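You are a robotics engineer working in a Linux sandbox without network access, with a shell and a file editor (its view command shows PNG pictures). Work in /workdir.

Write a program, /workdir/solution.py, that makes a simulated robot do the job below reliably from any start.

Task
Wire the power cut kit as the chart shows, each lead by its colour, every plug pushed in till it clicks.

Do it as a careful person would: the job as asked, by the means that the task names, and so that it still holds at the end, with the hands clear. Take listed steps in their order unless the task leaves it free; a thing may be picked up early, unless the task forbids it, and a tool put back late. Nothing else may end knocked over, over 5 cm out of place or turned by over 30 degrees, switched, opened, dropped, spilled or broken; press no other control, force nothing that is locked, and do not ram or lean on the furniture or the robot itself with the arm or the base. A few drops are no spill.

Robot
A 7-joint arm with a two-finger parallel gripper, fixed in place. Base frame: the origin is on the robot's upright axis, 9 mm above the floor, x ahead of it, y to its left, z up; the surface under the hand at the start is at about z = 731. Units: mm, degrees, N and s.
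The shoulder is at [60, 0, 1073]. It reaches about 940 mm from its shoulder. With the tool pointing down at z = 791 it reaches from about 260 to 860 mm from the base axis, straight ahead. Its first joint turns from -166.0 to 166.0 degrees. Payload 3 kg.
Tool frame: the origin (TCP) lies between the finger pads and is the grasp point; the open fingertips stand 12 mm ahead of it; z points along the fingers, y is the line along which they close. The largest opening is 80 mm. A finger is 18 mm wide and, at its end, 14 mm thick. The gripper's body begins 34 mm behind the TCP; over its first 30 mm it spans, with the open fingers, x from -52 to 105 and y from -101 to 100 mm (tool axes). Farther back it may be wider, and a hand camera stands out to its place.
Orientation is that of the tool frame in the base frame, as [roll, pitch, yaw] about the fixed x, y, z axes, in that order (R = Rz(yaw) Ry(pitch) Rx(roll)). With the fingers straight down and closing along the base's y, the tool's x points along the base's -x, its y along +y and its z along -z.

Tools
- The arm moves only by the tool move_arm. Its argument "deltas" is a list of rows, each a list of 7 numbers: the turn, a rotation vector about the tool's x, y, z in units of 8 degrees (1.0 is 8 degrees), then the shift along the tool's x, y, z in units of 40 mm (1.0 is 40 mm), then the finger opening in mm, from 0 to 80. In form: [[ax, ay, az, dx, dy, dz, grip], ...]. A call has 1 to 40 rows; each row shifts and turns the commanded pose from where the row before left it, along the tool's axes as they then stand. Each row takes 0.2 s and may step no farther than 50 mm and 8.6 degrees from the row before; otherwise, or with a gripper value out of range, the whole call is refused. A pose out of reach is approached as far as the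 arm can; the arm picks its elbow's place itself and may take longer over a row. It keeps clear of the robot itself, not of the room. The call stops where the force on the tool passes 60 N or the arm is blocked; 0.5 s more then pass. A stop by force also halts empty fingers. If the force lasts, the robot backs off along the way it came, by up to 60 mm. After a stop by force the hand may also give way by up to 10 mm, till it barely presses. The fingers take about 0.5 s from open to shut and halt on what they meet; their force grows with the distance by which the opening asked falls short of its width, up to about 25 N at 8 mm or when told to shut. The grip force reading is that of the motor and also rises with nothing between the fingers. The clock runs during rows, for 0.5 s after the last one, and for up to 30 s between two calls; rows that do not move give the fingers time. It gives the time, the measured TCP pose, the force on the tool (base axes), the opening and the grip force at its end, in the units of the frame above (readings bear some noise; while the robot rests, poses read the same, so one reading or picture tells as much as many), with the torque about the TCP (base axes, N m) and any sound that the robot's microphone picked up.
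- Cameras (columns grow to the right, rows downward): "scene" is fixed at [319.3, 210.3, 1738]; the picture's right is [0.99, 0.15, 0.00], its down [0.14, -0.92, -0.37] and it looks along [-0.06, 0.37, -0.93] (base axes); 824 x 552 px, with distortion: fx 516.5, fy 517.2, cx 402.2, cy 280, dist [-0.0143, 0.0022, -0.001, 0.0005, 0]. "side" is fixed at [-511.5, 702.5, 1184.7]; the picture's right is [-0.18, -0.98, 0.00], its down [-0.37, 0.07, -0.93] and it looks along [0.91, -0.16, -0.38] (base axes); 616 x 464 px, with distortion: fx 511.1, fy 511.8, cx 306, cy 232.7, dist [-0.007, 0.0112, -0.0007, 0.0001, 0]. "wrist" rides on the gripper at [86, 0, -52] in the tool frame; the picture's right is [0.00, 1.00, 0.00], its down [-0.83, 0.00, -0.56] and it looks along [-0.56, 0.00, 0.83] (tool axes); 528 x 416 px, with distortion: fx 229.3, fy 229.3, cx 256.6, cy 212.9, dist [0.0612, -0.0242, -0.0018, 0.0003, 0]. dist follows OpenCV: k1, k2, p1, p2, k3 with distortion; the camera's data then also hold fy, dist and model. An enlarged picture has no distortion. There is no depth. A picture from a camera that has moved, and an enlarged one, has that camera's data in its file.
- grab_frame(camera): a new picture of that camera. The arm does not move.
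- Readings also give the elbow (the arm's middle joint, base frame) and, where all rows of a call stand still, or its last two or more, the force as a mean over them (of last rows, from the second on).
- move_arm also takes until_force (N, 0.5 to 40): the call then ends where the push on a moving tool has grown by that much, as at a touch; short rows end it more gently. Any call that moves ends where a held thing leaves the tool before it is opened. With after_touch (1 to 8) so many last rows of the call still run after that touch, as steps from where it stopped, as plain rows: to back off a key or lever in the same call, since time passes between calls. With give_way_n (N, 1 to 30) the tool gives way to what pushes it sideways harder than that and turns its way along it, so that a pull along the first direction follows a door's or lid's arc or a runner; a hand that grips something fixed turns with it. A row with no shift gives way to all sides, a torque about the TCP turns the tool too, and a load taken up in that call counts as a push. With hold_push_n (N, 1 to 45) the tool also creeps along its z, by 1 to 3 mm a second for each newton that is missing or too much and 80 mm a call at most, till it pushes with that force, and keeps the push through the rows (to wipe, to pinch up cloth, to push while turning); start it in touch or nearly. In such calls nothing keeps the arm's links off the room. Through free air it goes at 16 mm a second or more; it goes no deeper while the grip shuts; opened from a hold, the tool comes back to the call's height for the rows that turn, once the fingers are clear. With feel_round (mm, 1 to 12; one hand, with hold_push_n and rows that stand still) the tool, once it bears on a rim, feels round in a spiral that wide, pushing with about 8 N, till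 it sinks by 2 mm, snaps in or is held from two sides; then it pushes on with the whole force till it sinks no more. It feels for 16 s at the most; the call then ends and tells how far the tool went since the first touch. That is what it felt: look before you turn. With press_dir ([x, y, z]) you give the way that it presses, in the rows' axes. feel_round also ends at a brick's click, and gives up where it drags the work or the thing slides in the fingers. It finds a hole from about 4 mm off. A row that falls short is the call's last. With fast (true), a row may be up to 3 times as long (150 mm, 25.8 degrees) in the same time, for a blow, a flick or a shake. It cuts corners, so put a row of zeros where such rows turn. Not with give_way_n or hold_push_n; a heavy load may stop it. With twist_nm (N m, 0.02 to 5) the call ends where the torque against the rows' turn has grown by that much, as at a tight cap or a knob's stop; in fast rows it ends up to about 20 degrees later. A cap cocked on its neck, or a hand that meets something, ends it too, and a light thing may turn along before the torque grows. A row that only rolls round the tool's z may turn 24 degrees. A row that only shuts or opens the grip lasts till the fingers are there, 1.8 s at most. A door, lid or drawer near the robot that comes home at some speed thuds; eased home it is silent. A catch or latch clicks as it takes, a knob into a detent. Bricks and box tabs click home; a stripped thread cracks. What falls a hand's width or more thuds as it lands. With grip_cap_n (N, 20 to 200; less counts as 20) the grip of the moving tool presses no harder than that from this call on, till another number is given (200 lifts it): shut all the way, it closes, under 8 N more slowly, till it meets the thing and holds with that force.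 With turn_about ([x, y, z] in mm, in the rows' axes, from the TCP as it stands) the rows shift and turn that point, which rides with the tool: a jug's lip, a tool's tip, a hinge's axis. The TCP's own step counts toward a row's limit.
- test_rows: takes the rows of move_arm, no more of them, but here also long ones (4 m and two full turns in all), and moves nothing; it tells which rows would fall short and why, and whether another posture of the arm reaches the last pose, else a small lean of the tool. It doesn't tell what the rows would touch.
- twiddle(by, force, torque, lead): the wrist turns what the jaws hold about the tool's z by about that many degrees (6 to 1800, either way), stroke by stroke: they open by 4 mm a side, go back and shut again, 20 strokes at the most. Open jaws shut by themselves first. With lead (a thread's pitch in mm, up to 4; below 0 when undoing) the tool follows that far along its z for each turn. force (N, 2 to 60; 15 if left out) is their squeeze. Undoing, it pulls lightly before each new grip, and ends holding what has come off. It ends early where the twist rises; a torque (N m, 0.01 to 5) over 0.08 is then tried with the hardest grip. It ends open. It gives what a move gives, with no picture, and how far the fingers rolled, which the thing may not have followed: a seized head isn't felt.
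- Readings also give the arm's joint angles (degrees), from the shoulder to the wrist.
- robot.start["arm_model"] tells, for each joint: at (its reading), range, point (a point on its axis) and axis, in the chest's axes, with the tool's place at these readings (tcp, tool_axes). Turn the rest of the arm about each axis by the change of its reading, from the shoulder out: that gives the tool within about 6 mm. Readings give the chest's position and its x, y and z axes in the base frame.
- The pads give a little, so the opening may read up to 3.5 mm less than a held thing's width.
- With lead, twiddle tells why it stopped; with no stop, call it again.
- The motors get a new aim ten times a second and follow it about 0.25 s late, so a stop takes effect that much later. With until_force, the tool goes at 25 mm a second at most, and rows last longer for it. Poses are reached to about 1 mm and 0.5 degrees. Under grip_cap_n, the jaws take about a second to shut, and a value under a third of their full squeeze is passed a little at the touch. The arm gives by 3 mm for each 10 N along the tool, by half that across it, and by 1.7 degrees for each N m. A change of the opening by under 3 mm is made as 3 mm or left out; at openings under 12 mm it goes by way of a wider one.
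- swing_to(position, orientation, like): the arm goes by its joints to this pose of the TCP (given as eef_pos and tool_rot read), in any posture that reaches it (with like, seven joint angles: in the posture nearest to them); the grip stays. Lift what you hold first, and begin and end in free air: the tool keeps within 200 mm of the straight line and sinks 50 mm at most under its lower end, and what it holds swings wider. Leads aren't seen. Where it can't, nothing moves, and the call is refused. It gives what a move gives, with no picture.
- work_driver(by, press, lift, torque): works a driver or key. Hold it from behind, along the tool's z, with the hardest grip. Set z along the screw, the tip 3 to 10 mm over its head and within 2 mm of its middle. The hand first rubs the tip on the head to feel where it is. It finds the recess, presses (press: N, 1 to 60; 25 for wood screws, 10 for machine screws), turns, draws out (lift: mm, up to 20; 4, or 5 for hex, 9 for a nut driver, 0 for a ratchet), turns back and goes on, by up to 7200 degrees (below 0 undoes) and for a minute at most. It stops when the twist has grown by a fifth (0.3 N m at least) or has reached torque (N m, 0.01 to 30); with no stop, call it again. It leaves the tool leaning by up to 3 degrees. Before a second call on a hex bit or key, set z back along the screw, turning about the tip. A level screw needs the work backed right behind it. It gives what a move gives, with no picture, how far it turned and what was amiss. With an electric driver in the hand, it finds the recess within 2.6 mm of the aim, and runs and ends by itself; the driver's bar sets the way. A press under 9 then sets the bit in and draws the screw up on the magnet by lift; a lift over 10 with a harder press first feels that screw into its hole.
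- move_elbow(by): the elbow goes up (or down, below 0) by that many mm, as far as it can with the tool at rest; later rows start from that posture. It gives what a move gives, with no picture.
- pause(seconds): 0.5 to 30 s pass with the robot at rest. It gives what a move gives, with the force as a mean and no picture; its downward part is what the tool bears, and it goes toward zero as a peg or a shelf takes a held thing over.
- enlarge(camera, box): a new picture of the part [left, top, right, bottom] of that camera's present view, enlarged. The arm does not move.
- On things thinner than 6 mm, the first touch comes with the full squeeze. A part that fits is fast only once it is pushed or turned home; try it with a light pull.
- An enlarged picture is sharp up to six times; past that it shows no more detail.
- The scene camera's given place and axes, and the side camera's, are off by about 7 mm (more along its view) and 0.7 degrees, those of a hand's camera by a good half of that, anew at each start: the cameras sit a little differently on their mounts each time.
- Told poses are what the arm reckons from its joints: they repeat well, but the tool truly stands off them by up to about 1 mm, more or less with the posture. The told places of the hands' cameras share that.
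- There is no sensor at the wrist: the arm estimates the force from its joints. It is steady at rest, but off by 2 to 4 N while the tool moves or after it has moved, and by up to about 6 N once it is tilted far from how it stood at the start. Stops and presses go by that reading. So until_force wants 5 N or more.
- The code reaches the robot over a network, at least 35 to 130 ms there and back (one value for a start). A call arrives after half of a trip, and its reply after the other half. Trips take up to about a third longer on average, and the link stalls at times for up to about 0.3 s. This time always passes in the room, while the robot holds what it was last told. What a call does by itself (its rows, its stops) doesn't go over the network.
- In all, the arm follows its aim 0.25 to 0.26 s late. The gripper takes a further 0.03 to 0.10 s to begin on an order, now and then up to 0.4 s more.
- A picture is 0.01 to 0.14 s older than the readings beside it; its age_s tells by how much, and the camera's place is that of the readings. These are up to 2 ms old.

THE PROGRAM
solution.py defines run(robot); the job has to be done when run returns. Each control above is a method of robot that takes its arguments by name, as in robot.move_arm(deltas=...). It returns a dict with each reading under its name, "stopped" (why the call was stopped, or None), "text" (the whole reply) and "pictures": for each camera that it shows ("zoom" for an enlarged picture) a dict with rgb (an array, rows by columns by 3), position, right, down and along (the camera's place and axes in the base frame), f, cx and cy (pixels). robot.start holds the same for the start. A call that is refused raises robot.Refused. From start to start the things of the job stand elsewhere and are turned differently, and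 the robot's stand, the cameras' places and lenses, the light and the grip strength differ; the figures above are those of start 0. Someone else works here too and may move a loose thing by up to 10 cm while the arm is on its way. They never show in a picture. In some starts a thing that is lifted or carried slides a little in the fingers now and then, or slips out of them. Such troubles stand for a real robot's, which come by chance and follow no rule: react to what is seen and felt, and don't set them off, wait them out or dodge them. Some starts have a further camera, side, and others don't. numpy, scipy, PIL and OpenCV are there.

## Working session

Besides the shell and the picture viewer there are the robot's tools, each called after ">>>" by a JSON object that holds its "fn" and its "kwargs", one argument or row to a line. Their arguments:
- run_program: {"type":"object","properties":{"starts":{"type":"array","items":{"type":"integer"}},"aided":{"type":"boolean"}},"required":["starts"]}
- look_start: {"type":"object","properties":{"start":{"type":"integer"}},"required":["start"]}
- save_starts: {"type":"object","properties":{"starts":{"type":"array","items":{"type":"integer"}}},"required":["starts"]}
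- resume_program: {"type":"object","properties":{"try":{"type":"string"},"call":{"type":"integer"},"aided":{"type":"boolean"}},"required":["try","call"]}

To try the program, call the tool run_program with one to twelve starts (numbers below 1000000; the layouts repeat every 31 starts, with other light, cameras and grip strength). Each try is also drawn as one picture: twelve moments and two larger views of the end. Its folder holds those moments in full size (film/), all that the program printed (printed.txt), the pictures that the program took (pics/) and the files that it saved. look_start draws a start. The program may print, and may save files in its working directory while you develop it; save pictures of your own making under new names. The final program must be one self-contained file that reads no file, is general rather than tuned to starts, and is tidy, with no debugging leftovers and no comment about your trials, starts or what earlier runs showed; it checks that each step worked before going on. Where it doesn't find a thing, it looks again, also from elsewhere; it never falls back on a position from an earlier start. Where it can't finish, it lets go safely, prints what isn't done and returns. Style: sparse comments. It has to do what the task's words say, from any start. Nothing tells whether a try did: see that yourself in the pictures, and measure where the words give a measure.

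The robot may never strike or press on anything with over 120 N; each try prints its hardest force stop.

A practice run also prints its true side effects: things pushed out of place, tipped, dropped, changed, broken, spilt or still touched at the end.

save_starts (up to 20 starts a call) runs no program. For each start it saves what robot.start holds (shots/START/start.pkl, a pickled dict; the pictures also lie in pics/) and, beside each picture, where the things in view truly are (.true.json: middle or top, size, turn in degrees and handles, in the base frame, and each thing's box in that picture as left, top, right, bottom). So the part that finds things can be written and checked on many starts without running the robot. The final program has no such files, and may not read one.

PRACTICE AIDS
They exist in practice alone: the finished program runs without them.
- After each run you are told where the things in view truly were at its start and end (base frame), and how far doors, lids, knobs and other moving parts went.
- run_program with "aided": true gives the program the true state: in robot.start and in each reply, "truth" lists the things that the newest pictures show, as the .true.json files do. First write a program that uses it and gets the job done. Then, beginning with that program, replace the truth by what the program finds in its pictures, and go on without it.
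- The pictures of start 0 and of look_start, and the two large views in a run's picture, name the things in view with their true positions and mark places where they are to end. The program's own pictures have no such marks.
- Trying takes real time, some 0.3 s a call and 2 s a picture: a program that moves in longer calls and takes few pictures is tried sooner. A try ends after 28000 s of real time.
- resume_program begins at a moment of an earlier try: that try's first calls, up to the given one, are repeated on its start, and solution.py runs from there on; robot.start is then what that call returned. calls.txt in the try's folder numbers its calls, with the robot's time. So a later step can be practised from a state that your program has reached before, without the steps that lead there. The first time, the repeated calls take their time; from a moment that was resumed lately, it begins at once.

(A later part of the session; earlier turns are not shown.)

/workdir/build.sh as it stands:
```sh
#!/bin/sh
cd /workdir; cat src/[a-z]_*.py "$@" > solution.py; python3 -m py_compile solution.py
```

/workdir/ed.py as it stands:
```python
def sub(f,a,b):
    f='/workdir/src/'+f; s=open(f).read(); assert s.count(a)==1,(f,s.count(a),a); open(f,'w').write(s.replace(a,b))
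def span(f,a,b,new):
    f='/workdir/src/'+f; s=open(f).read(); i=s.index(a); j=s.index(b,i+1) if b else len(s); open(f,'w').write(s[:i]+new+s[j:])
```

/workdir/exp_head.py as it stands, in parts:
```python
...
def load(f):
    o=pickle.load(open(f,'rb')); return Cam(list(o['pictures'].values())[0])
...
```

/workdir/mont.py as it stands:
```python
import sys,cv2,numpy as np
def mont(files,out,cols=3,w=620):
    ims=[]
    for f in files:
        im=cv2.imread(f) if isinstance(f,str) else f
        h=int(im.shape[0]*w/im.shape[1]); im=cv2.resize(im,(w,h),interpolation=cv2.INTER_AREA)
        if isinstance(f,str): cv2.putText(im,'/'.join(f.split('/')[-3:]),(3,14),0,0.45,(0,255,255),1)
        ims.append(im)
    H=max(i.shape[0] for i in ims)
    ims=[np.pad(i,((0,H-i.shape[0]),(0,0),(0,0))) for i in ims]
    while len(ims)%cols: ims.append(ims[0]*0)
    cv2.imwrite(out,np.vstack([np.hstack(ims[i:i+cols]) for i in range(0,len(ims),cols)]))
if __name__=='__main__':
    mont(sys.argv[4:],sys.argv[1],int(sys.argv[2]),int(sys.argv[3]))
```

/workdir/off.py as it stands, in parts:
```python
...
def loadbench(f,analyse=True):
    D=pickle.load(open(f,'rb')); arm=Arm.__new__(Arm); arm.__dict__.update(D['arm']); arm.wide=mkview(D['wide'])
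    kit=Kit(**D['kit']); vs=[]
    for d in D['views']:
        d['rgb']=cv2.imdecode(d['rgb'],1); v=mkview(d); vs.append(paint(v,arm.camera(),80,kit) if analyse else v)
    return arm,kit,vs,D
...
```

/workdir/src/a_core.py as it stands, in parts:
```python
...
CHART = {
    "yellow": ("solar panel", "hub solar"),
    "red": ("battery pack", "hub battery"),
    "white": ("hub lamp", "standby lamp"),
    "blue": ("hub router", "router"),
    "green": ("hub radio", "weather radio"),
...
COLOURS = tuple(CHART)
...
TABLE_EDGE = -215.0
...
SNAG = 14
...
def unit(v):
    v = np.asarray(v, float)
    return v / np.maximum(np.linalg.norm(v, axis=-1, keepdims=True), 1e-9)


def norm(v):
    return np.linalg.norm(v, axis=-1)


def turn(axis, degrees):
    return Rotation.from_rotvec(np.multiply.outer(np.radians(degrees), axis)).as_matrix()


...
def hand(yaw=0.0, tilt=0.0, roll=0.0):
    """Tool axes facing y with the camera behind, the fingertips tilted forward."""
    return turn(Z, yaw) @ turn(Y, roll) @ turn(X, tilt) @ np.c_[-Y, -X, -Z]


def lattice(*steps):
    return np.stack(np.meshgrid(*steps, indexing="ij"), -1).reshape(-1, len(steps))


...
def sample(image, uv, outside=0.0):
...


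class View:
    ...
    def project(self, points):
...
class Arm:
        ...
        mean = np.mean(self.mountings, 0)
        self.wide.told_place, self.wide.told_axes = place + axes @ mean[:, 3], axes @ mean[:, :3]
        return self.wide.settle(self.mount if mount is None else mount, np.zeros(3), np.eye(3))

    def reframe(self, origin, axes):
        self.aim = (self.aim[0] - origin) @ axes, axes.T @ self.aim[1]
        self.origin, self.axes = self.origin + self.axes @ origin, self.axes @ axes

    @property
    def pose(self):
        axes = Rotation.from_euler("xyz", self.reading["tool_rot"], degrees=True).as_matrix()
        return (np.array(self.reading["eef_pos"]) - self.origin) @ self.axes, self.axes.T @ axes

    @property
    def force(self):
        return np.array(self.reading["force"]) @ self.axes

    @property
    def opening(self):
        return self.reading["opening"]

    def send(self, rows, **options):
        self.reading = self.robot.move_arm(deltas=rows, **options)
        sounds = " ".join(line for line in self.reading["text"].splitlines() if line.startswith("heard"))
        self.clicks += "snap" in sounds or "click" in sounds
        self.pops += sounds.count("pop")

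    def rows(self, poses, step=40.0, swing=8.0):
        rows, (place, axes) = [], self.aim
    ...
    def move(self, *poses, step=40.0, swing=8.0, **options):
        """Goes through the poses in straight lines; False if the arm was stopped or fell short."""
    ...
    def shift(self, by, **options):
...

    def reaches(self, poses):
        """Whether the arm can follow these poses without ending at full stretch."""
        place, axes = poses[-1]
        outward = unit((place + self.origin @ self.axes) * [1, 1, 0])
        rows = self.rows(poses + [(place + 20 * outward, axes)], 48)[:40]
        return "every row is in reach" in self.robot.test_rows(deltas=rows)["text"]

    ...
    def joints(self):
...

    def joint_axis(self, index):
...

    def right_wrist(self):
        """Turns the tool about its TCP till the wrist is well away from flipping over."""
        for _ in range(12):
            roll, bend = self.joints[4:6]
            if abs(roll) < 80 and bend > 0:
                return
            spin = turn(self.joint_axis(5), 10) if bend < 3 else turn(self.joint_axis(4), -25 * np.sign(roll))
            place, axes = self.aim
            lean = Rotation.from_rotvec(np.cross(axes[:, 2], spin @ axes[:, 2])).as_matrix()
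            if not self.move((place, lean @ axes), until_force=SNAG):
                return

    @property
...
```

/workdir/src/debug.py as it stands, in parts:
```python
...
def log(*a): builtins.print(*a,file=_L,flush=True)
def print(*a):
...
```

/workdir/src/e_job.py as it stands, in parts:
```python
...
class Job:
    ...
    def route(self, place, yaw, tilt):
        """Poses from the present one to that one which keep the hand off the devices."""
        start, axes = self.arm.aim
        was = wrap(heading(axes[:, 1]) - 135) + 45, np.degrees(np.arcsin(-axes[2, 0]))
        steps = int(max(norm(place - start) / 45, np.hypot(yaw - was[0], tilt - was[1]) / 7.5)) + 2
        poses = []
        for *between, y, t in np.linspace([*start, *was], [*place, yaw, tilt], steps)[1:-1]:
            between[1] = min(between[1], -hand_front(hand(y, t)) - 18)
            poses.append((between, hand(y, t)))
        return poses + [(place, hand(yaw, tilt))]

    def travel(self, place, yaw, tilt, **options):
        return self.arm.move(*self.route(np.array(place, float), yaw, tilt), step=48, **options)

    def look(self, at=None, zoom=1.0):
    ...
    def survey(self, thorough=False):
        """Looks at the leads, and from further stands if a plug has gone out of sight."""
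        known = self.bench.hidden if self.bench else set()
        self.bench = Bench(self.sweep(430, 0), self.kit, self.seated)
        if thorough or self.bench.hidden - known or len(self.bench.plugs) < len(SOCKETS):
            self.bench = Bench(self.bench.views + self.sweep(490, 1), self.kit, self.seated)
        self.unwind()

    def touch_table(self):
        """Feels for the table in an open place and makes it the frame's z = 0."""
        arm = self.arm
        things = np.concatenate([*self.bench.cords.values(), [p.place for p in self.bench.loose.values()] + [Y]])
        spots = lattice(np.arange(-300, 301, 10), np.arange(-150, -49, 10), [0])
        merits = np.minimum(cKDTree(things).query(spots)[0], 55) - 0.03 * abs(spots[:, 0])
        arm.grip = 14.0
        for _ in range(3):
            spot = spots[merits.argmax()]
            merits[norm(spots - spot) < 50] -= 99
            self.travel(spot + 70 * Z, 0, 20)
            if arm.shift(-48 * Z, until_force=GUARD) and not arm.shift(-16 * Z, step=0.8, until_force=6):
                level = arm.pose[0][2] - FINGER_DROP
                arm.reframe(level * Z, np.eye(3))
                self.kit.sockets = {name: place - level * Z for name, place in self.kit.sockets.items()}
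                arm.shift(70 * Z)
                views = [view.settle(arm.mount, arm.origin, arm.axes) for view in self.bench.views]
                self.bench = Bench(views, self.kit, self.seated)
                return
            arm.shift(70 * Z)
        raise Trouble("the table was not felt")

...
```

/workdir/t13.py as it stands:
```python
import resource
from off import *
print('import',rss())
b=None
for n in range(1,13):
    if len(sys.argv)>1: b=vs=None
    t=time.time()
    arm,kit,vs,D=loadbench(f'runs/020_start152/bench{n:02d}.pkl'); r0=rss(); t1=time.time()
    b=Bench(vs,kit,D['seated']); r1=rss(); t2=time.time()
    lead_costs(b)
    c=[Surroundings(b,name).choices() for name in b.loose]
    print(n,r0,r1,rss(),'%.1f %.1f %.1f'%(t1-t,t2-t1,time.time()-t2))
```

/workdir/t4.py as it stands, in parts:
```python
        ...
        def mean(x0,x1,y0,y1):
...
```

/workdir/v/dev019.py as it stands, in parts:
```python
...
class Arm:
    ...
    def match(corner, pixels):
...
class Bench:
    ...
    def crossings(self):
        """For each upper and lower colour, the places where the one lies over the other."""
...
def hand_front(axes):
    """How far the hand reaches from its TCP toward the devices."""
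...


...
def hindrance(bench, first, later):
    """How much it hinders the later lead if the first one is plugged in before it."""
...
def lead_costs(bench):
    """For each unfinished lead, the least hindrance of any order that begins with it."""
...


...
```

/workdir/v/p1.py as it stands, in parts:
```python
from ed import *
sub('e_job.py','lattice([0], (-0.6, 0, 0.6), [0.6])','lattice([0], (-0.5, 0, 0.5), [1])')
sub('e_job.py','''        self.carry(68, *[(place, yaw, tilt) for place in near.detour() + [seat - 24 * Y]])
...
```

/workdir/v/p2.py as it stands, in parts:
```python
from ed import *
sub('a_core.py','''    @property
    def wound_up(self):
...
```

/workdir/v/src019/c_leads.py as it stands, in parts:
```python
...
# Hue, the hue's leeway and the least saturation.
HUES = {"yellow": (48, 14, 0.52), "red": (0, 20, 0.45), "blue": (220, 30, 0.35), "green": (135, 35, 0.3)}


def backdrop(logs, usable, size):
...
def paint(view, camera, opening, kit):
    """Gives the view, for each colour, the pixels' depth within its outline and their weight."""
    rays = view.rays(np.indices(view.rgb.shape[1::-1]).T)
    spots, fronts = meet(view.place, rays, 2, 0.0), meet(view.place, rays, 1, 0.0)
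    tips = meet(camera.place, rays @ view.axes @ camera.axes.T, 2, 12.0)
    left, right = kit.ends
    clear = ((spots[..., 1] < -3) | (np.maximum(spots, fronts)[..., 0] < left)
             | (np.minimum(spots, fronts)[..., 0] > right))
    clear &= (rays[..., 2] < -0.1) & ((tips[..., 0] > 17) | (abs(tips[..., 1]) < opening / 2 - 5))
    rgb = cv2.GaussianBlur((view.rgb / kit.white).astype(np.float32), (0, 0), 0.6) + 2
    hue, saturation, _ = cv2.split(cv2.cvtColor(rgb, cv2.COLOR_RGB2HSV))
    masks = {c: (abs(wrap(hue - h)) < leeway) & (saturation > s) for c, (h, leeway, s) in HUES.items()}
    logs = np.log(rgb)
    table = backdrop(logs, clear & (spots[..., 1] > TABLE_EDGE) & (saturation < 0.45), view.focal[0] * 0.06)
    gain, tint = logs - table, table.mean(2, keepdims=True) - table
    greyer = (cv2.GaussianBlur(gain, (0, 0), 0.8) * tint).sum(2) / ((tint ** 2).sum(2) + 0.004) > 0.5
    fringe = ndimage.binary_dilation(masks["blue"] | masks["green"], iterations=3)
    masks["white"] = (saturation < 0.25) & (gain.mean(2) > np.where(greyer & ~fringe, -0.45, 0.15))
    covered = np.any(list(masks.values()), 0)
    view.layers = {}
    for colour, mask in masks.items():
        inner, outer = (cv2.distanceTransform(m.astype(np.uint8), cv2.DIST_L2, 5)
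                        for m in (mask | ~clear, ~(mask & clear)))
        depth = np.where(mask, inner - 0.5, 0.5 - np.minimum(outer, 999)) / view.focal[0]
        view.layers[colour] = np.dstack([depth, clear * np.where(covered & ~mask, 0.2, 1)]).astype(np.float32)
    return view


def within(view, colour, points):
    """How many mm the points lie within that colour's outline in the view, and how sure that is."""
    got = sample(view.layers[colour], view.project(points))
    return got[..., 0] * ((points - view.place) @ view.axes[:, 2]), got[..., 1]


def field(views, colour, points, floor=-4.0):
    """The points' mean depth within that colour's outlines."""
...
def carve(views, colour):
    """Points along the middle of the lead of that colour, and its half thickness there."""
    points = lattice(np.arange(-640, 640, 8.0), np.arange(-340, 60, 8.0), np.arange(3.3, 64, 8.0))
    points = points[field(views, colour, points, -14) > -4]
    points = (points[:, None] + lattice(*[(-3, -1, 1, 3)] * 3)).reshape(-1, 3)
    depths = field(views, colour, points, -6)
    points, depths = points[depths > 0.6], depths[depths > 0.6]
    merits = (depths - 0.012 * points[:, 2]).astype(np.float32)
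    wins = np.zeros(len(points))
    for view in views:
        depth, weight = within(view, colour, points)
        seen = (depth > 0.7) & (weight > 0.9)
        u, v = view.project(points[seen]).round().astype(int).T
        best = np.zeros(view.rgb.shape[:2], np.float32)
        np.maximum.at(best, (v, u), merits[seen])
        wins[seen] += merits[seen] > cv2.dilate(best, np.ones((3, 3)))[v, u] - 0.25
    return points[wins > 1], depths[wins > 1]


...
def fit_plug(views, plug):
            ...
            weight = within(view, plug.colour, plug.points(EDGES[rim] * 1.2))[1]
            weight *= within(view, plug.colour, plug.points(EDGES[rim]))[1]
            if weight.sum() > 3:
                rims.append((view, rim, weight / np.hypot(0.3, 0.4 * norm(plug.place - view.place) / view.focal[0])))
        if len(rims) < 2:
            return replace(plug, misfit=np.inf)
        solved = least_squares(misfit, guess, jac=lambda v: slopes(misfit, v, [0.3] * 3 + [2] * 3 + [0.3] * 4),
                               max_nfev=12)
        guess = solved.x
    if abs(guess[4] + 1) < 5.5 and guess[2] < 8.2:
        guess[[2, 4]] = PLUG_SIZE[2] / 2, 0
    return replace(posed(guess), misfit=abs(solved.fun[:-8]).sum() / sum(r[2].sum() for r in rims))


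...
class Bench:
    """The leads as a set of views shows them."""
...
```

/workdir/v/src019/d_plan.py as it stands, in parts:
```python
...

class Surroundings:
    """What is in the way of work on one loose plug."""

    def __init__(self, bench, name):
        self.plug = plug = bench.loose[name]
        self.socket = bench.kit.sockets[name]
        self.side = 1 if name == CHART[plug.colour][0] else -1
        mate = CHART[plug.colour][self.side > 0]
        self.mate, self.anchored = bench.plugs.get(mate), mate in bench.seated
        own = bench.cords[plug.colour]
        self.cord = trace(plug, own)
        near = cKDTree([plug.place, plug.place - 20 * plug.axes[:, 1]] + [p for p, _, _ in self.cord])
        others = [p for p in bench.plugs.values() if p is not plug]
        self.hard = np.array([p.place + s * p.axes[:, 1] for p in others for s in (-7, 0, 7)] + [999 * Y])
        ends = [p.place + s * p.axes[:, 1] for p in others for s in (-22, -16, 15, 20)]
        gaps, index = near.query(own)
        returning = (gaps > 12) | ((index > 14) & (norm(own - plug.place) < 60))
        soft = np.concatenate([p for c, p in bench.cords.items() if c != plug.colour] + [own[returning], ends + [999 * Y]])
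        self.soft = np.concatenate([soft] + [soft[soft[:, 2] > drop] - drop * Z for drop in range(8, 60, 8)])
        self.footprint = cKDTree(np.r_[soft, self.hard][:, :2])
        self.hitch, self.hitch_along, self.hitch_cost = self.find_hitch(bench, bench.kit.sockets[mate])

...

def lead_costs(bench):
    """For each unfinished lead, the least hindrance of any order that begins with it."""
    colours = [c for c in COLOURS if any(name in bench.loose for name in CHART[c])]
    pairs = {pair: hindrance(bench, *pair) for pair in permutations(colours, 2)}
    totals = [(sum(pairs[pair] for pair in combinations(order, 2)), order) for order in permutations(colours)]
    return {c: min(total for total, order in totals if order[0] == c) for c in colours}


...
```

```bash
cd /workdir && cat > v/p3.py <<'E'
from ed import *
sub('a_core.py','''    def right_wrist(self):
        """Turns the tool about its TCP till the wrist is well away from flipping over."""
        for _ in range(12):
            roll, bend = self.joints[4:6]
            if abs(roll) < 80 and bend > 0:
                return
            spin = turn(self.joint_axis(5), 10) if bend < 3 else turn(self.joint_axis(4), -25 * np.sign(roll))
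            place, axes = self.aim
            lean = Rotation.from_rotvec(np.cross(axes[:, 2], spin @ axes[:, 2])).as_matrix()
            if not self.move((place, lean @ axes), until_force=SNAG):
                return
''','''    @property
    def wrist_awry(self):
        return abs(self.joints[4]) > 80 or self.joints[5] < -3

    def right_wrist(self):
        """Turns the tool about its TCP till the wrist is well away from flipping over."""
        for _ in range(12):
            (place, axes), (roll, bend) = self.aim, self.joints[4:6]
            spin = turn(self.joint_axis(5), 10) if bend < 3 else turn(self.joint_axis(4), -25 * np.sign(roll))
            lean = Rotation.from_rotvec(np.cross(axes[:, 2], spin @ axes[:, 2])).as_matrix()
            if not self.move((place, lean @ axes), until_force=SNAG) or not self.wrist_awry:
                return
''')
sub('a_core.py','''    def reaches(self, poses):
        """Whether the arm can follow these poses without ending at full stretch."""
        place, axes = poses[-1]
        outward = unit((place + self.origin @ self.axes) * [1, 1, 0])
        rows = self.rows(poses + [(place + 20 * outward, axes)], 48)[:40]
''','''    def from_base(self, place):
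        return (place + self.origin @ self.axes) * [1, 1, 0]

    def reaches(self, poses):
        """Whether the arm can follow these poses without ending at full stretch."""
        place, axes = poses[-1]
        rows = self.rows(poses + [(place + 20 * unit(self.from_base(place)), axes)], 99, 40)[:40]
''')
sub('e_job.py','''        """Poses from the present one to that one which keep the hand off the devices."""''',
 '''        """Poses up to that one which keep the hand off the devices, and upright near the base."""''')
sub('e_job.py','''            between[1] = min(between[1], -hand_front(hand(y, t)) - 18)
''','''            t = min(t, (norm(self.arm.from_base(between)) - 380) / 9)
            between[1] = min(between[1], -hand_front(hand(y, t)) - 18)
''')
sub('e_job.py','''        return self.arm.move(*self.route(np.array(place, float), yaw, tilt), step=48, **options)
''','''        arm = self.arm
        for _ in range(2):
            if arm.wrist_awry and arm.aim[0][2] > 50:
                arm.shift(min(-110 - arm.aim[0][1], 0) * Y, until_force=SNAG)
                arm.right_wrist()
            arrived = arm.move(*self.route(np.array(place, float), yaw, tilt), step=48, **options)
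            if not arm.fell_short:
                break
        return arrived
''')
sub('e_job.py','''        known = self.bench.hidden if self.bench else set()
''','''        known = self.bench.hidden if self.bench else set()
        self.bench = None
''')
sub('c_leads.py','''        depth = np.where(mask, inner - 0.5, 0.5 - np.minimum(outer, 999)) / view.focal[0]
        view.layers[colour] = np.dstack([depth, clear * np.where(covered & ~mask, 0.2, 1)]).astype(np.float32)
''','''        depth = np.clip(np.where(mask, inner - 0.5, 0.5 - outer), -300, 300)
        weight = clear * np.where(covered & ~mask, 0.2, 1)
        view.layers[colour] = np.round(LAYER_SCALE * np.dstack([depth, weight])).astype(np.int16)
''')
sub('c_leads.py','''    got = sample(view.layers[colour], view.project(points))
    return got[..., 0] * ((points - view.place) @ view.axes[:, 2]), got[..., 1]
''','''    got = sample(view.layers[colour], view.project(points)) / LAYER_SCALE
    return got[..., 0] * ((points - view.place) @ view.axes[:, 2]) / view.focal[0], got[..., 1]
''')
sub('c_leads.py','''"green": (135, 35, 0.3)}
''','''"green": (135, 35, 0.3)}
LAYER_SCALE = 100
''')
E
PYTHONPATH=. python3 v/p3.py; python3 t13.py drop | tail -3; cat > t14.py <<'E'
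from off import *
for f in sorted(glob.glob('runs/020_start15[24]/bench0[159].pkl')):
    arm,kit,vs,D=loadbench(f); b=Bench(vs,kit,D['seated'])
    print(f,max(norm(p.place-D['loose'][n]['place']) for n,p in b.loose.items()),max(abs(p.yaw-D['loose'][n]['yaw']) for n,p in b.loose.items()))
E
python3 t14.py; ./seg.sh 020_start150 8 | cut -c1-150 | sed 's/stops so far.*//' | grep -v "^ #.* 1 \[" ; ./seg.sh 020_start149 2;  ./seg.sh 020_start154 6; python3 maps.py 020_start150 7 8 9 020_start154 6 7 13 14
```

```text
10 ['247600', '223144', '164272'] ['247600', '223144', '164272'] ['247600', '223144', '164272'] 1.0 0.6 1.7
11 ['247600', '236744', '177872'] ['247600', '236744', '177872'] ['247600', '236744', '177872'] 1.0 0.4 1.1
12 ['247600', '224860', '165988'] ['247600', '224860', '165988'] ['247600', '224860', '165988'] 1.0 0.4 1.0
runs/020_start152/bench01.pkl 0.10673655868420252 0.6175574680090605
runs/020_start152/bench05.pkl 0.19943689604910744 0.8637322803351601
runs/020_start152/bench09.pkl 0.055347715020217333 0.12527712146151515
runs/020_start154/bench01.pkl 0.10168019721094464 0.3130927181548181
runs/020_start154/bench05.pkl 0.10249747318183228 0.15705990150760485
runs/020_start154/bench09.pkl 0.13560440589035988 0.1505019495983433
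BENCH 8 9 views 5 loose 5 seated
choose
CHOSE hub router blue [-41.8 -131.2 5.8] yaw 61 pitch 0 roll -3 w 12.6 mis 0.39 | grip [-31.3 -137. 15.4] yaw 61 tilt 29 o 25 cost 0 
take
 #389 10 [-30.5 -136.5 85. ] y61.5 t29.1 F [-3.4 -0.1 1.9] o 25.2 J-20,54,59,-59 
ABOVE shift [-1. -0.3 0.1]
 #391 2 u9 [-31.4 -137.3 23.3] y61.5 t29.0 F [-2.9 -0.4 2.5] o 25.2 J-11,57,48,-65 
 #392 4 u9 [-31.4 -137.8 16.1] y61.0 t29.0 F [-3.6 -0.6 2.6] o 25.2 J-10,57,47,-66 
plug_in hub router
 #394 2 u14 [-31.3 -138.4 68.2] y61.0 t28.8 F [-2.3 -1. 1.1] o 11.5 J-16,53,55,-60 
 #395 9 u14 [40.2 -49. 68.2] y-0.1 t29.0 F [-0.7 -0.2 2.6] o 11.5 J49,35,-9,-45 
 #396 1 u14 [40.1 -43.6 50.1] y-0.0 t29.0 F [-0.5 1. 2.4] o 11.5 J50,38,-11,-44 
 #400 14 u6 [40. -35.3 48.8] y-0.1 t29.0 F [-0.8 -1.8 2.3] o 11.5 J49,39,-9,-44 STOP 
 #401 28 u34 [40. -26.7 48.8] y-0.1 t28.5 F [-3.1 -6.6 3.2] o 11.5 J45,39,-5,-44 STOP heard: snap | 
PUSH [40.3 -24.4 49.6] True
let_go
 #404 1 u9 [40.4 -38.3 68.1] y-0.2 t28.7 F [-0.6 0.5 1.8] o 19.6 J45,36,-5,-45 
 #406 1 u9 [40.7 -45.6 100.3] y-0.1 t28.8 F [-1.4 0.2 0.4] o 33.7 J41,30,-1,-45 
BENCH 2 9 views 9 loose 1 seated
choose
CHOSE hub router blue [17.8 -166.9 5.7] yaw 70 pitch -7 roll -4 w 12.5 mis 0.36 | grip [29.2 -170.4 16. ] yaw 76 tilt 26 o 20 cost 93 
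take
 #86 11 [28.3 -170. 84.7] y75.5 t25.8 F [-0.4 1.8 0.6] o 19.3 J34,17,6,52 
ABOVE shift [-0.8 -0.1 0.1]
 #88 2 u9 [28.1 -170.6 24.8] y75.3 t25.7 F [-1.1 -0.9 5.5] o 19.1 J33,27,7,60 
 #89 5 u9 [28.6 -170.5 25. ] y75.3 t26.0 F [-0.9 1.4 1.5] o 19.3 J33,27,7,60 STOP 
PRINT the fingers met something
let_go
 #90 1 u9 [36.5 -172.7 44.2] y75.4 t25.7 F [-1.5 0.9 -0.9] o 19.3 J33,23,6,56 
 #91 1 [36.4 -172.7 44.2] y75.4 t25.7 F [-1.6 0.8 -1. ] o 33.4 J33,23,6,56 
 #92 2 u9 [36.7 -180.1 100.3] y75.3 t25.7 F [0. 0.1 0.5] o 33.4 J34,14,4,50 
BENCH 6 9 views 5 loose 5 seated
choose
CHOSE standby lamp white [197.5 -15.3 5.8] yaw -10 pitch 0 roll 0 w 12.5 mis 0.59 | grip [197. -27.2 15.4] yaw 2 tilt 29 o 28 cost 72 h219/20 
take
 #251 15 [194.2 -25.9 85.2] y2.5 t28.9 F [-0.2 -1.7 1.6] o 28.4 J8,43,24,-71 
ABOVE shift [-0.9 2.1 -0. ]
 #253 2 u9 [195.8 -26.1 54.9] y2.3 t28.8 F [-1.4 -1.1 5.5] o 28.1 J12,46,19,-76 STOP 
PRINT the fingers met something
let_go
 #254 1 u9 [196.9 -35.6 73.6] y2.5 t28.9 F [-1.3 -1.8 1.3] o 28.4 J10,43,21,-74 
 #255 1 [196.9 -35.6 73.6] y2.5 t28.9 F [-1.3 -1.8 1.2] o 42.3 J10,43,21,-74 
 #256 1 u9 [196.6 -43.8 99.5] y2.5 t28.9 F [-1.4 -1.1 2.1] o 42.3 J7,39,24,-71 
```

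View /workdir/v/a.jpg

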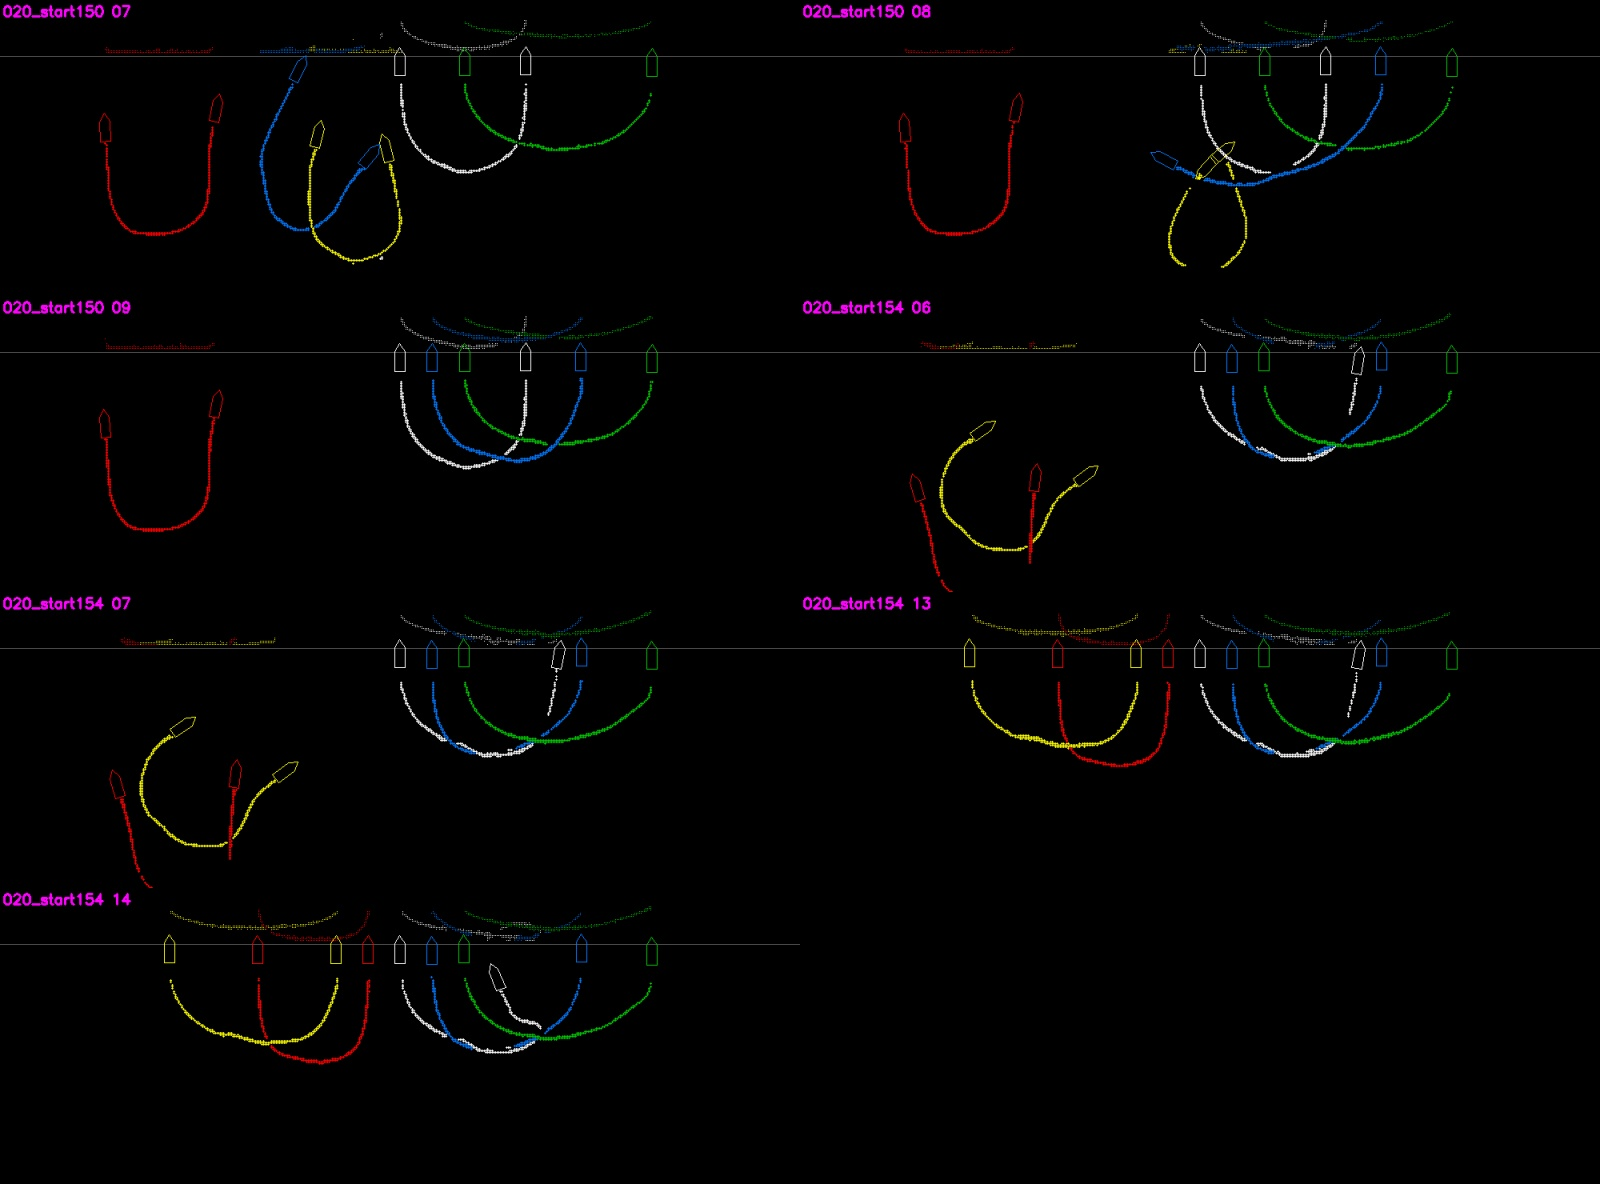

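```bash
cd /workdir && grep -n thud runs/020_start150/log.txt | cut -c1-200; python3 - <<'E'
from off import *
arm,kit,vs,D=loadbench('runs/020_start150/bench09.pkl',False)
mont([v.rgb[::-1,::-1,::-1].copy() for v in sorted(vs[:9],key=lambda v:v.place[0])],'v/b.jpg',3,528)
E
```

```text
391:   #408 544s 10  [ 429.2 -214.8  163.7] y-0.1 t8.4 F [-1.   0.3  0.9] o 79.5 J-40,28,46,-24  heard: thud, thud, thud | stops so far: 1, the hardest at 61 N
```

```bash
cd /workdir && cat t10.py; python3 - <<'E'
from off import *
ims=[]
for n in (1,2,7,8,9):
    arm,kit,vs,D=loadbench(f'runs/020_start150/bench0{n}.pkl',False)
    v=min(vs[:9],key=lambda v:abs(v.place[0]+100)); ims.append(v.rgb[::-1,::-1,::-1].copy())
    v=min(vs[:9],key=lambda v:abs(v.place[0]-0)); ims.append(v.rgb[::-1,::-1,::-1].copy())
mont(ims[:2]+ims[4:],'v/b.jpg',4,480)
for n in (2,3,5,7,8):
    arm,kit,vs,D=loadbench(f'runs/020_start150/bench0{n}.pkl'); b=Bench(vs,kit,D['seated'])
    print(n,{k:len(v) for k,v in b.crossings.items() if len(v)},{k:int(v) for k,v in lead_costs(b).items()},hindrance(b,'blue','yellow'),hindrance(b,'yellow','blue'),D['setbacks'])
E
python3 t10.py 020_start150:7 020_start150:8
```

```text
from off import *
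def report(tag,b):
    t=time.time(); out=[]; LC=lead_costs(b); m=min(LC.values(),default=0)
    for n in b.loose:
        S=Surroundings(b,n); ch=sorted(S.choices(),key=lambda c:c[0])
        out.append('%s%s:%.0f%+.0f+%s%s'%(S.plug.colour[0],'RL'[S.side>0],LC[S.plug.colour]-m,end_cost(S),'%.0f%s'%(ch[0][0],'' if ch[0][3] is None else 'C%d'%ch[0][2].along if ch[0][2].on_cord else 'T') if ch else 'none',' h%d/%d'%(S.hitch_along,S.hitch_cost) if S.hitch is not None else ''))
    print(tag,'%.1fs'%(time.time()-t),'base%.0f'%m,' '.join(f'{a[0]}>{c[0]}{len(v)}' for (a,c),v in b.crossings.items() if len(v)),'|',*out)
for s in sys.argv[1:]:
    if s.isdigit():
        arm,D=loadrun(f'v/cal_{s}.pkl')
        kit=Kit(dict(zip(SOCKETS,D['sockets'])),ring_colour(D['sock'][5],D['sockets'][3:7]))
        report(s,Bench([paint(v,arm.camera(),80,kit) for v in D['survey']],kit,set()))
    else:
        d,n=s.split(':'); arm,kit,vs,D=loadbench(f'runs/{d}/bench{int(n):02d}.pkl'); report(s,Bench(vs,kit,D['seated']))
2 {('yellow', 'blue'): 11} {'yellow': 240, 'red': 511, 'white': 342, 'blue': 260, 'green': 240} 220.0 200.0 {('solar panel', 'plug in'): 1}
3 {('yellow', 'blue'): 13, ('white', 'green'): 11} {'yellow': 330, 'red': 600, 'white': 342, 'blue': 570, 'green': 571} 220.0 200.0 {('solar panel', 'plug in'): 1, ('weather radio', 'plug in'): 1}
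5 {('yellow', 'blue'): 11, ('white', 'green'): 25} {'yellow': 240, 'red': 511, 'blue': 260, 'green': 240} 220.0 200.0 {('solar panel', 'plug in'): 1, ('weather radio', 'plug in'): 1, ('hub lamp', 'plug in'): 1, ('standby lamp', 'plug in'): 1}
7 {('yellow', 'blue'): 11, ('green', 'white'): 14} {'yellow': 240, 'red': 512, 'blue': 260} 220.0 200.0 {('solar panel', 'plug in'): 1, ('weather radio', 'plug in'): 1, ('hub lamp', 'plug in'): 1, ('standby lamp', 'plug in'): 1, ('hub radio', 'pull 0.0'): 1, ('hub radio', 'plug in'): 1}
8 {('white', 'yellow'): 2, ('yellow', 'blue'): 13, ('green', 'white'): 10, ('blue', 'green'): 17} {'yellow': 40, 'red': 74, 'blue': 220} 220.0 0.0 {('solar panel', 'plug in'): 1, ('weather radio', 'plug in'): 1, ('hub lamp', 'plug in'): 1, ('standby lamp', 'plug in'): 1, ('hub radio', 'pull 0.0'): 1, ('hub radio', 'plug in'): 1, ('router', 'plug in'): 1}
020_start150:7 0.9s base240 y>b11 g>w14 | yL:0+18+0 yR:0+128+134C17 rL:272+280+0 rR:272+27+0 bL:20+284+41 bR:20+30+0
020_start150:8 1.0s base40 w>y2 y>b13 g>w10 b>g17 | yL:0+22+180C56 h7/320 yR:0+288+none rL:34+280+0 rR:34+27+0 bL:180-120+0
```

View /workdir/v/b.jpg

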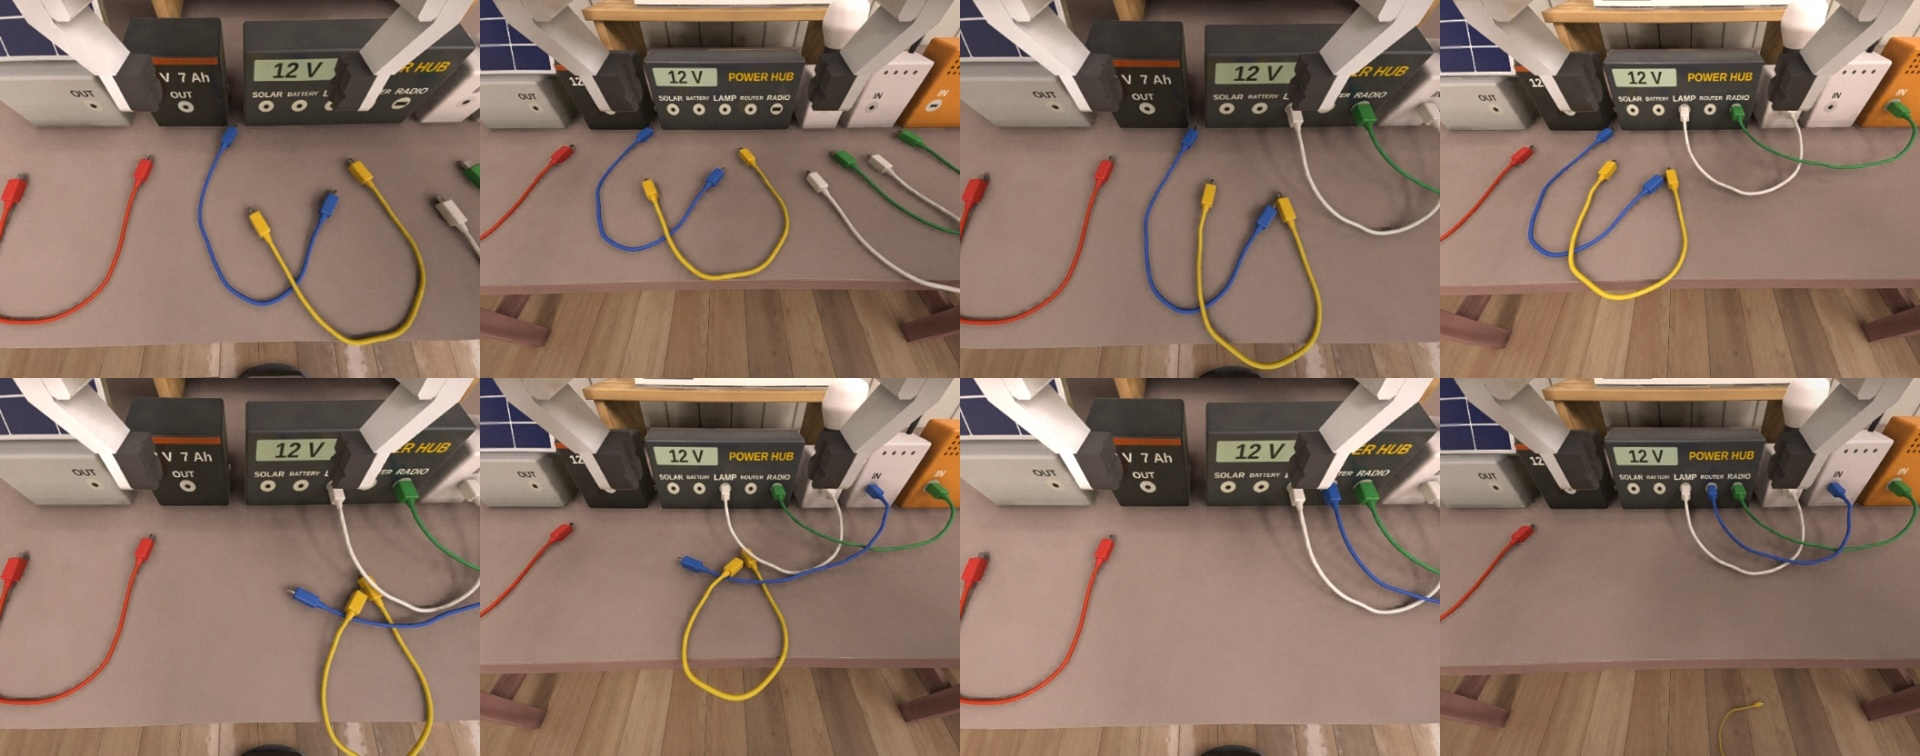

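```bash
cd /workdir && cat > t15.py <<'E'
from off import *
def find_edge(views):
    ys=np.arange(-130,-330,-2.0)
    steps=[]
    for view in views:
        points=lattice(view.place[0]*0.8+np.arange(-80,81,8),ys,[0]).reshape(-1,len(ys),3)
        logs=np.log(sample(view.rgb,view.project(points))+12.0)
        steps.append(norm(np.median(logs[:,2:]-logs[:,:-2],0)))
    steps=np.percentile(steps,30,axis=0)
    return ys[1:][steps.argmax()],steps.max(),np.sort(steps)[-8]
seen={}
for d in sorted(glob.glob('runs/0[12]*_start*')):
    s=int(d.split('start')[1])
    if s in seen or not glob.glob(d+'/bench02.pkl'): continue
    try: arm,kit,vs,D=loadbench(d+'/bench02.pkl',False)
    except Exception as e: continue
    seen[s]=1; print('%d(%d): %d %.2f %.2f low %d;'%(s,s%31,*find_edge(vs),min(np.percentile(c[:,1],1) for c in pickle.load(open(d+'/bench01.pkl','rb'))['cords'].values())),end='  ')
E
python3 t15.py
```

```text
0(0): -240 0.39 0.02 low -259;  13(13): -240 0.15 0.02 low -289;  9(9): -240 0.50 0.02 low -259;  1(1): -242 0.10 0.02 low -291;  19(19): -242 0.20 0.03 low -249;  22(22): -242 0.20 0.02 low -275;  29(29): -240 0.38 0.03 low -277;  3(3): -242 0.11 0.02 low -263;  2(2): -242 0.37 0.02 low -281;  5(5): -240 0.16 0.03 low -283;  7(7): -242 0.22 0.02 low -267;  8(8): -242 0.15 0.02 low -279;  10(10): -240 0.22 0.02 low -285;  11(11): -240 0.29 0.03 low -247;  12(12): -242 0.14 0.02 low -277;  15(15): -242 0.14 0.02 low -293;  16(16): -242 0.24 0.02 low -247;  142(18): -242 0.14 0.02 low -271;  144(20): -242 0.38 0.02 low -291;  145(21): -242 0.34 0.02 low -251;  147(23): -240 0.07 0.02 low -299;  148(24): -242 0.34 0.02 low -279;  149(25): -242 0.06 0.03 low -291;  150(26): -242 0.33 0.02 low -251;  151(27): -244 0.07 0.03 low -258;  152(28): -240 0.20 0.02 low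 -279;  153(29): -240 0.27 0.03 low -277;  154(30): -242 0.12 0.02 low -301;  155(0): -240 0.25 0.02 low -255;  
```

```bash
cd /workdir && cat > t16.py <<'E'
from off import *
import re
for d in sorted(sum((glob.glob(f'runs/{r}_start*') for r in sys.argv[1:]),[])):
    ch={}
    for l in open(d+'/log.txt'):
        if l.startswith('BENCH'): n=int(l.split()[1])
        if l.startswith('CHOSE'): ch[n]=re.match(r'CHOSE (.*?) (yellow|red|white|blue|green) ',l).groups()
    for n,(name,col) in ch.items():
        if not glob.glob(f'{d}/bench{n+1:02d}.pkl'): continue
        A,B=(pickle.load(open(f'{d}/bench{k:02d}.pkl','rb')) for k in (n,n+1))
        free=[c for c in COLOURS if c!=col and not set(CHART[c])&A['seated'] and len(A['cords'][c])]
        b=None
        for c in free:
            touch=cKDTree(A['cords'][c][:,:2]).query(A['cords'][col][:,:2])[0].min()<8
            ys=[sorted(int(p['place'][1]) for p in D['loose'].values() if p['colour']==c) for D in (A,B)]
            dy=np.mean(ys[1] or [-999])-np.mean(ys[0] or [0])
            over=under=0
            if touch:
                if b is None: arm,kit,vs,D=loadbench(f'{d}/bench{n:02d}.pkl'); b=Bench(vs,kit,D['seated'])
                over,under=len(b.crossings[c,col]),len(b.crossings[col,c])
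            if over or dy<-12: print(d[5:],n,name,col,'| other',c,'over',over,'under',under,ys,[int(D['cords'][c][:,1].min()) if len(D['cords'][c]) else None for D in (A,B)])
E
python3 t16.py 016 019 020
```

```text
016_start19 3 solar panel yellow | other blue over 13 under 19 [[-128, -83], [-134, -67]] [-249, -225]
016_start19 4 solar panel yellow | other white over 0 under 0 [[-88, -55], []] [-203, -255]
016_start19 4 solar panel yellow | other blue over 7 under 17 [[-134, -67], [-203, -109]] [-225, -249]
016_start19 5 hub solar yellow | other red over 0 under 0 [[-41, -41], [-74, -74]] [-201, -175]
016_start19 5 hub solar yellow | other white over 0 under 0 [[], []] [-255, -167]
016_start19 5 hub solar yellow | other blue over 5 under 18 [[-203, -109], [-71, -42]] [-249, -197]
016_start19 6 hub router blue | other white over 0 under 0 [[], []] [-167, -151]
019_start10 5 router blue | other yellow over 16 under 0 [[-91, -65], [-91, -65]] [-219, -219]
019_start10 6 router blue | other yellow over 13 under 0 [[-91, -65], [-91, -65]] [-219, -211]
019_start15 5 hub solar yellow | other red over 10 under 16 [[-104, -70], [-105, -69]] [-227, -211]
019_start15 8 solar panel yellow | other red over 10 under 26 [[-105, -69], [-120, -105]] [-211, -245]
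019_start19 5 solar panel yellow | other blue over 14 under 17 [[-127, -84], [-89, -54]] [-249, -199]
019_start19 6 solar panel yellow | other blue over 4 under 0 [[-89, -54], [-153, -91]] [-199, -253]
019_start19 10 solar panel yellow | other blue over 7 under 23 [[-153, -91], [-156, -60]] [-253, -225]
019_start19 11 solar panel yellow | other blue over 7 under 0 [[-156, -60], [-155, -24]] [-225, -163]
019_start19 12 hub solar yellow | other blue over 13 under 45 [[-155, -24], [-165, -98]] [-163, -199]
019_start19 13 hub solar yellow | other blue over 13 under 28 [[-165, -98], [-135, -11]] [-199, -135]
020_start147 1 solar panel yellow | other white over 8 under 0 [[-113, -108], [-113, -107]] [-295, -295]
020_start149 9 hub radio green | other white over 0 under 0 [[158, 166], [-110, -98]] [-287, -249]
020_start150 2 weather radio green | other white over 0 under 0 [[126, 127], [-125, -89]] [-293, -255]
020_start150 7 router blue | other yellow over 11 under 0 [[-119, -101], [-137, -122]] [-259, -263]
020_start150 8 hub router blue | other yellow over 13 under 0 [[-137, -122], []] [-263, None]
020_start153 5 standby lamp white | other red over 0 under 0 [[-90, -90], [-128, -89]] [-253, -249]
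020_start154 1 hub lamp white | other blue over 6 under 20 [[-72, -50], [-51, -49]] [-203, -197]
```

```bash
cd /workdir && cat > v/p4.py <<'E'
from ed import *
sub('d_plan.py','''        self.hard = np.array([p.place + s * p.axes[:, 1] for p in others for s in (-7, 0, 7)] + [999 * Y])
''','''        hard = np.array([p.place + s * p.axes[:, 1] for p in others for s in (-7, 0, 7)] + [999 * Y])
''')
sub('d_plan.py','''        self.soft = np.concatenate([soft] + [soft[soft[:, 2] > drop] - drop * Z for drop in range(8, 60, 8)])
        self.footprint = cKDTree(np.r_[soft, self.hard][:, :2])
''','''        self.hard, self.soft = with_shadow(hard), with_shadow(soft)
        self.footprint = cKDTree(np.r_[soft, hard][:, :2])
''')
sub('d_plan.py','''class Surroundings:
''','''def with_shadow(points):
    """The points and the room below them, which a hand from above cannot get to."""
    return np.concatenate([points] + [points[points[:, 2] > drop] - drop * Z for drop in range(8, 60, 8)])


class Surroundings:
''')
sub('d_plan.py','''def lead_costs(bench):
    """For each unfinished lead, the least hindrance of any order that begins with it."""
''','''def tipping_risk(bench, colour):
    """The cost of lifting this lead from under free ones, which might slide off the table."""
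    return sum(np.interp(bench.cords[other][:, 1].min(), (TABLE_EDGE - 30, TABLE_EDGE + 15), (500, 100))
               for other, names in CHART.items()
               if other != colour and not bench.seated.keys() & names and len(bench.crossings[other, colour]))


def lead_costs(bench):
    """For each unfinished lead, its risk and the least hindrance of any order that begins with it."""
''')
sub('d_plan.py','''    return {c: min(total for total, order in totals if order[0] == c) for c in colours}''','''    return {c: tipping_risk(bench, c) + min(total for total, order in totals if order[0] == c) for c in colours}''')
sub('c_leads.py','''        guess = solved.x
    if abs''','''        guess = solved.x
        if norm(guess[:3] - plug.place) > 25:
            return replace(plug, misfit=np.inf)
    if abs''')
E
PYTHONPATH=. python3 v/p4.py; python3 t10.py 020_start150:7 020_start150:8 020_start154:6 020_start147:1 019_start19:5 019_start15:5 019_start10:5; python3 - <<'E'
from off import *
for f in ('020_start149/bench09','020_start150/bench02'):
    arm,kit,vs,D=loadbench(f'runs/{f}.pkl'); b=Bench(vs,kit,D['seated'])
    print([(n,p.place,p.misfit) for n,p in b.loose.items() if p.colour=='white'],[int(v.place[0]) for v in vs])
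E
./build.sh src/debug.py; rm -rf runs/00* runs/01[0-5]*/pics runs/01[0-5]*/film
```

```text
020_start150:7 0.9s base240 y>b11 g>w14 | yL:0+18+0 yR:0+128+134C17 rL:272+280+0 rR:272+27+0 bL:520+284+41 bR:520+30+0
020_start150:8 1.0s base40 w>y2 y>b13 g>w10 b>g17 | yL:0+22+180C56 h7/320 yR:0+288+none rL:34+280+0 rR:34+27+0 bL:680-120+0
020_start154:6 0.8s base90 r>y9 b>w12 g>w1 g>b8 | yL:653+1+6 yR:653+7+0 rL:0+277+50 rR:0+24+14 wR:0-120+290C24 h220/20
020_start147:1 1.3s base341 w>y8 y>b10 w>b17 | yL:430+26+0 yR:430+15+14 rL:110+288+0 rR:110+37+0 wL:0+7+8 wR:0+1+0 bL:1471+26+4 bR:1471+17+0 gL:99+18+0 gR:99+14+0
019_start19:5 2.8s base429 y>b17 b>y14 r>b87 g>w10 | yL:210+29+253C69 yR:210+277+27 wL:0+4+163C34 h7/20 wR:0+198+209C96 h81/165 bL:521+95+436C165 h51/287 bR:521+18+252C42 h33/287
019_start15:5 0.8s base200 y>r16 r>y10 w>b27 b>w20 | yL:340+4+12 yR:340+3+0 rL:526+284+0 rR:526+28+18 gL:0+27+0 gR:0+277+0
019_start10:5 1.4s base420 y>b16 w>b15 g>w7 | yL:0+19+0 yR:0+32+130C15 rL:40+275+0 rR:40+11+0 bL:109+255+25 bR:109+25+64 h52/26
[('hub lamp', array([-565.88,   49.24,   60.99]), inf), ('standby lamp', array([-579. ,   51. ,   54.3]), inf)] [-235, -216, -204, -191, -17, -11, 215, 322, 430]
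[('hub lamp', array([-587.  ,   33.42,   52.38]), inf), ('standby lamp', array([-609.91,   51.25,   44.49]), inf)] [-216, -208, -197, -181, -61, -53, 87, 92, 127]
```

```bash
cd /workdir && python3 - <<'E'
from ed import *
sub('c_leads.py','''    points = points[field(views, colour, points, -14) > -4]
''','''    points = points[(points[:, 1] < 0) | (points[:, 2] < 24)]
    points = points[field(views, colour, points, -14) > -4]
''')
E
./build.sh src/debug.py; (while true; do echo $(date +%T) $(free -m | awk '/Mem/{print $3,$7}') $(ps -eo rss --sort=-rss | sed -n 2,4p); sleep 120; done > v/mem.txt 2>&1 &) ; echo ok
```

```text
ok
```

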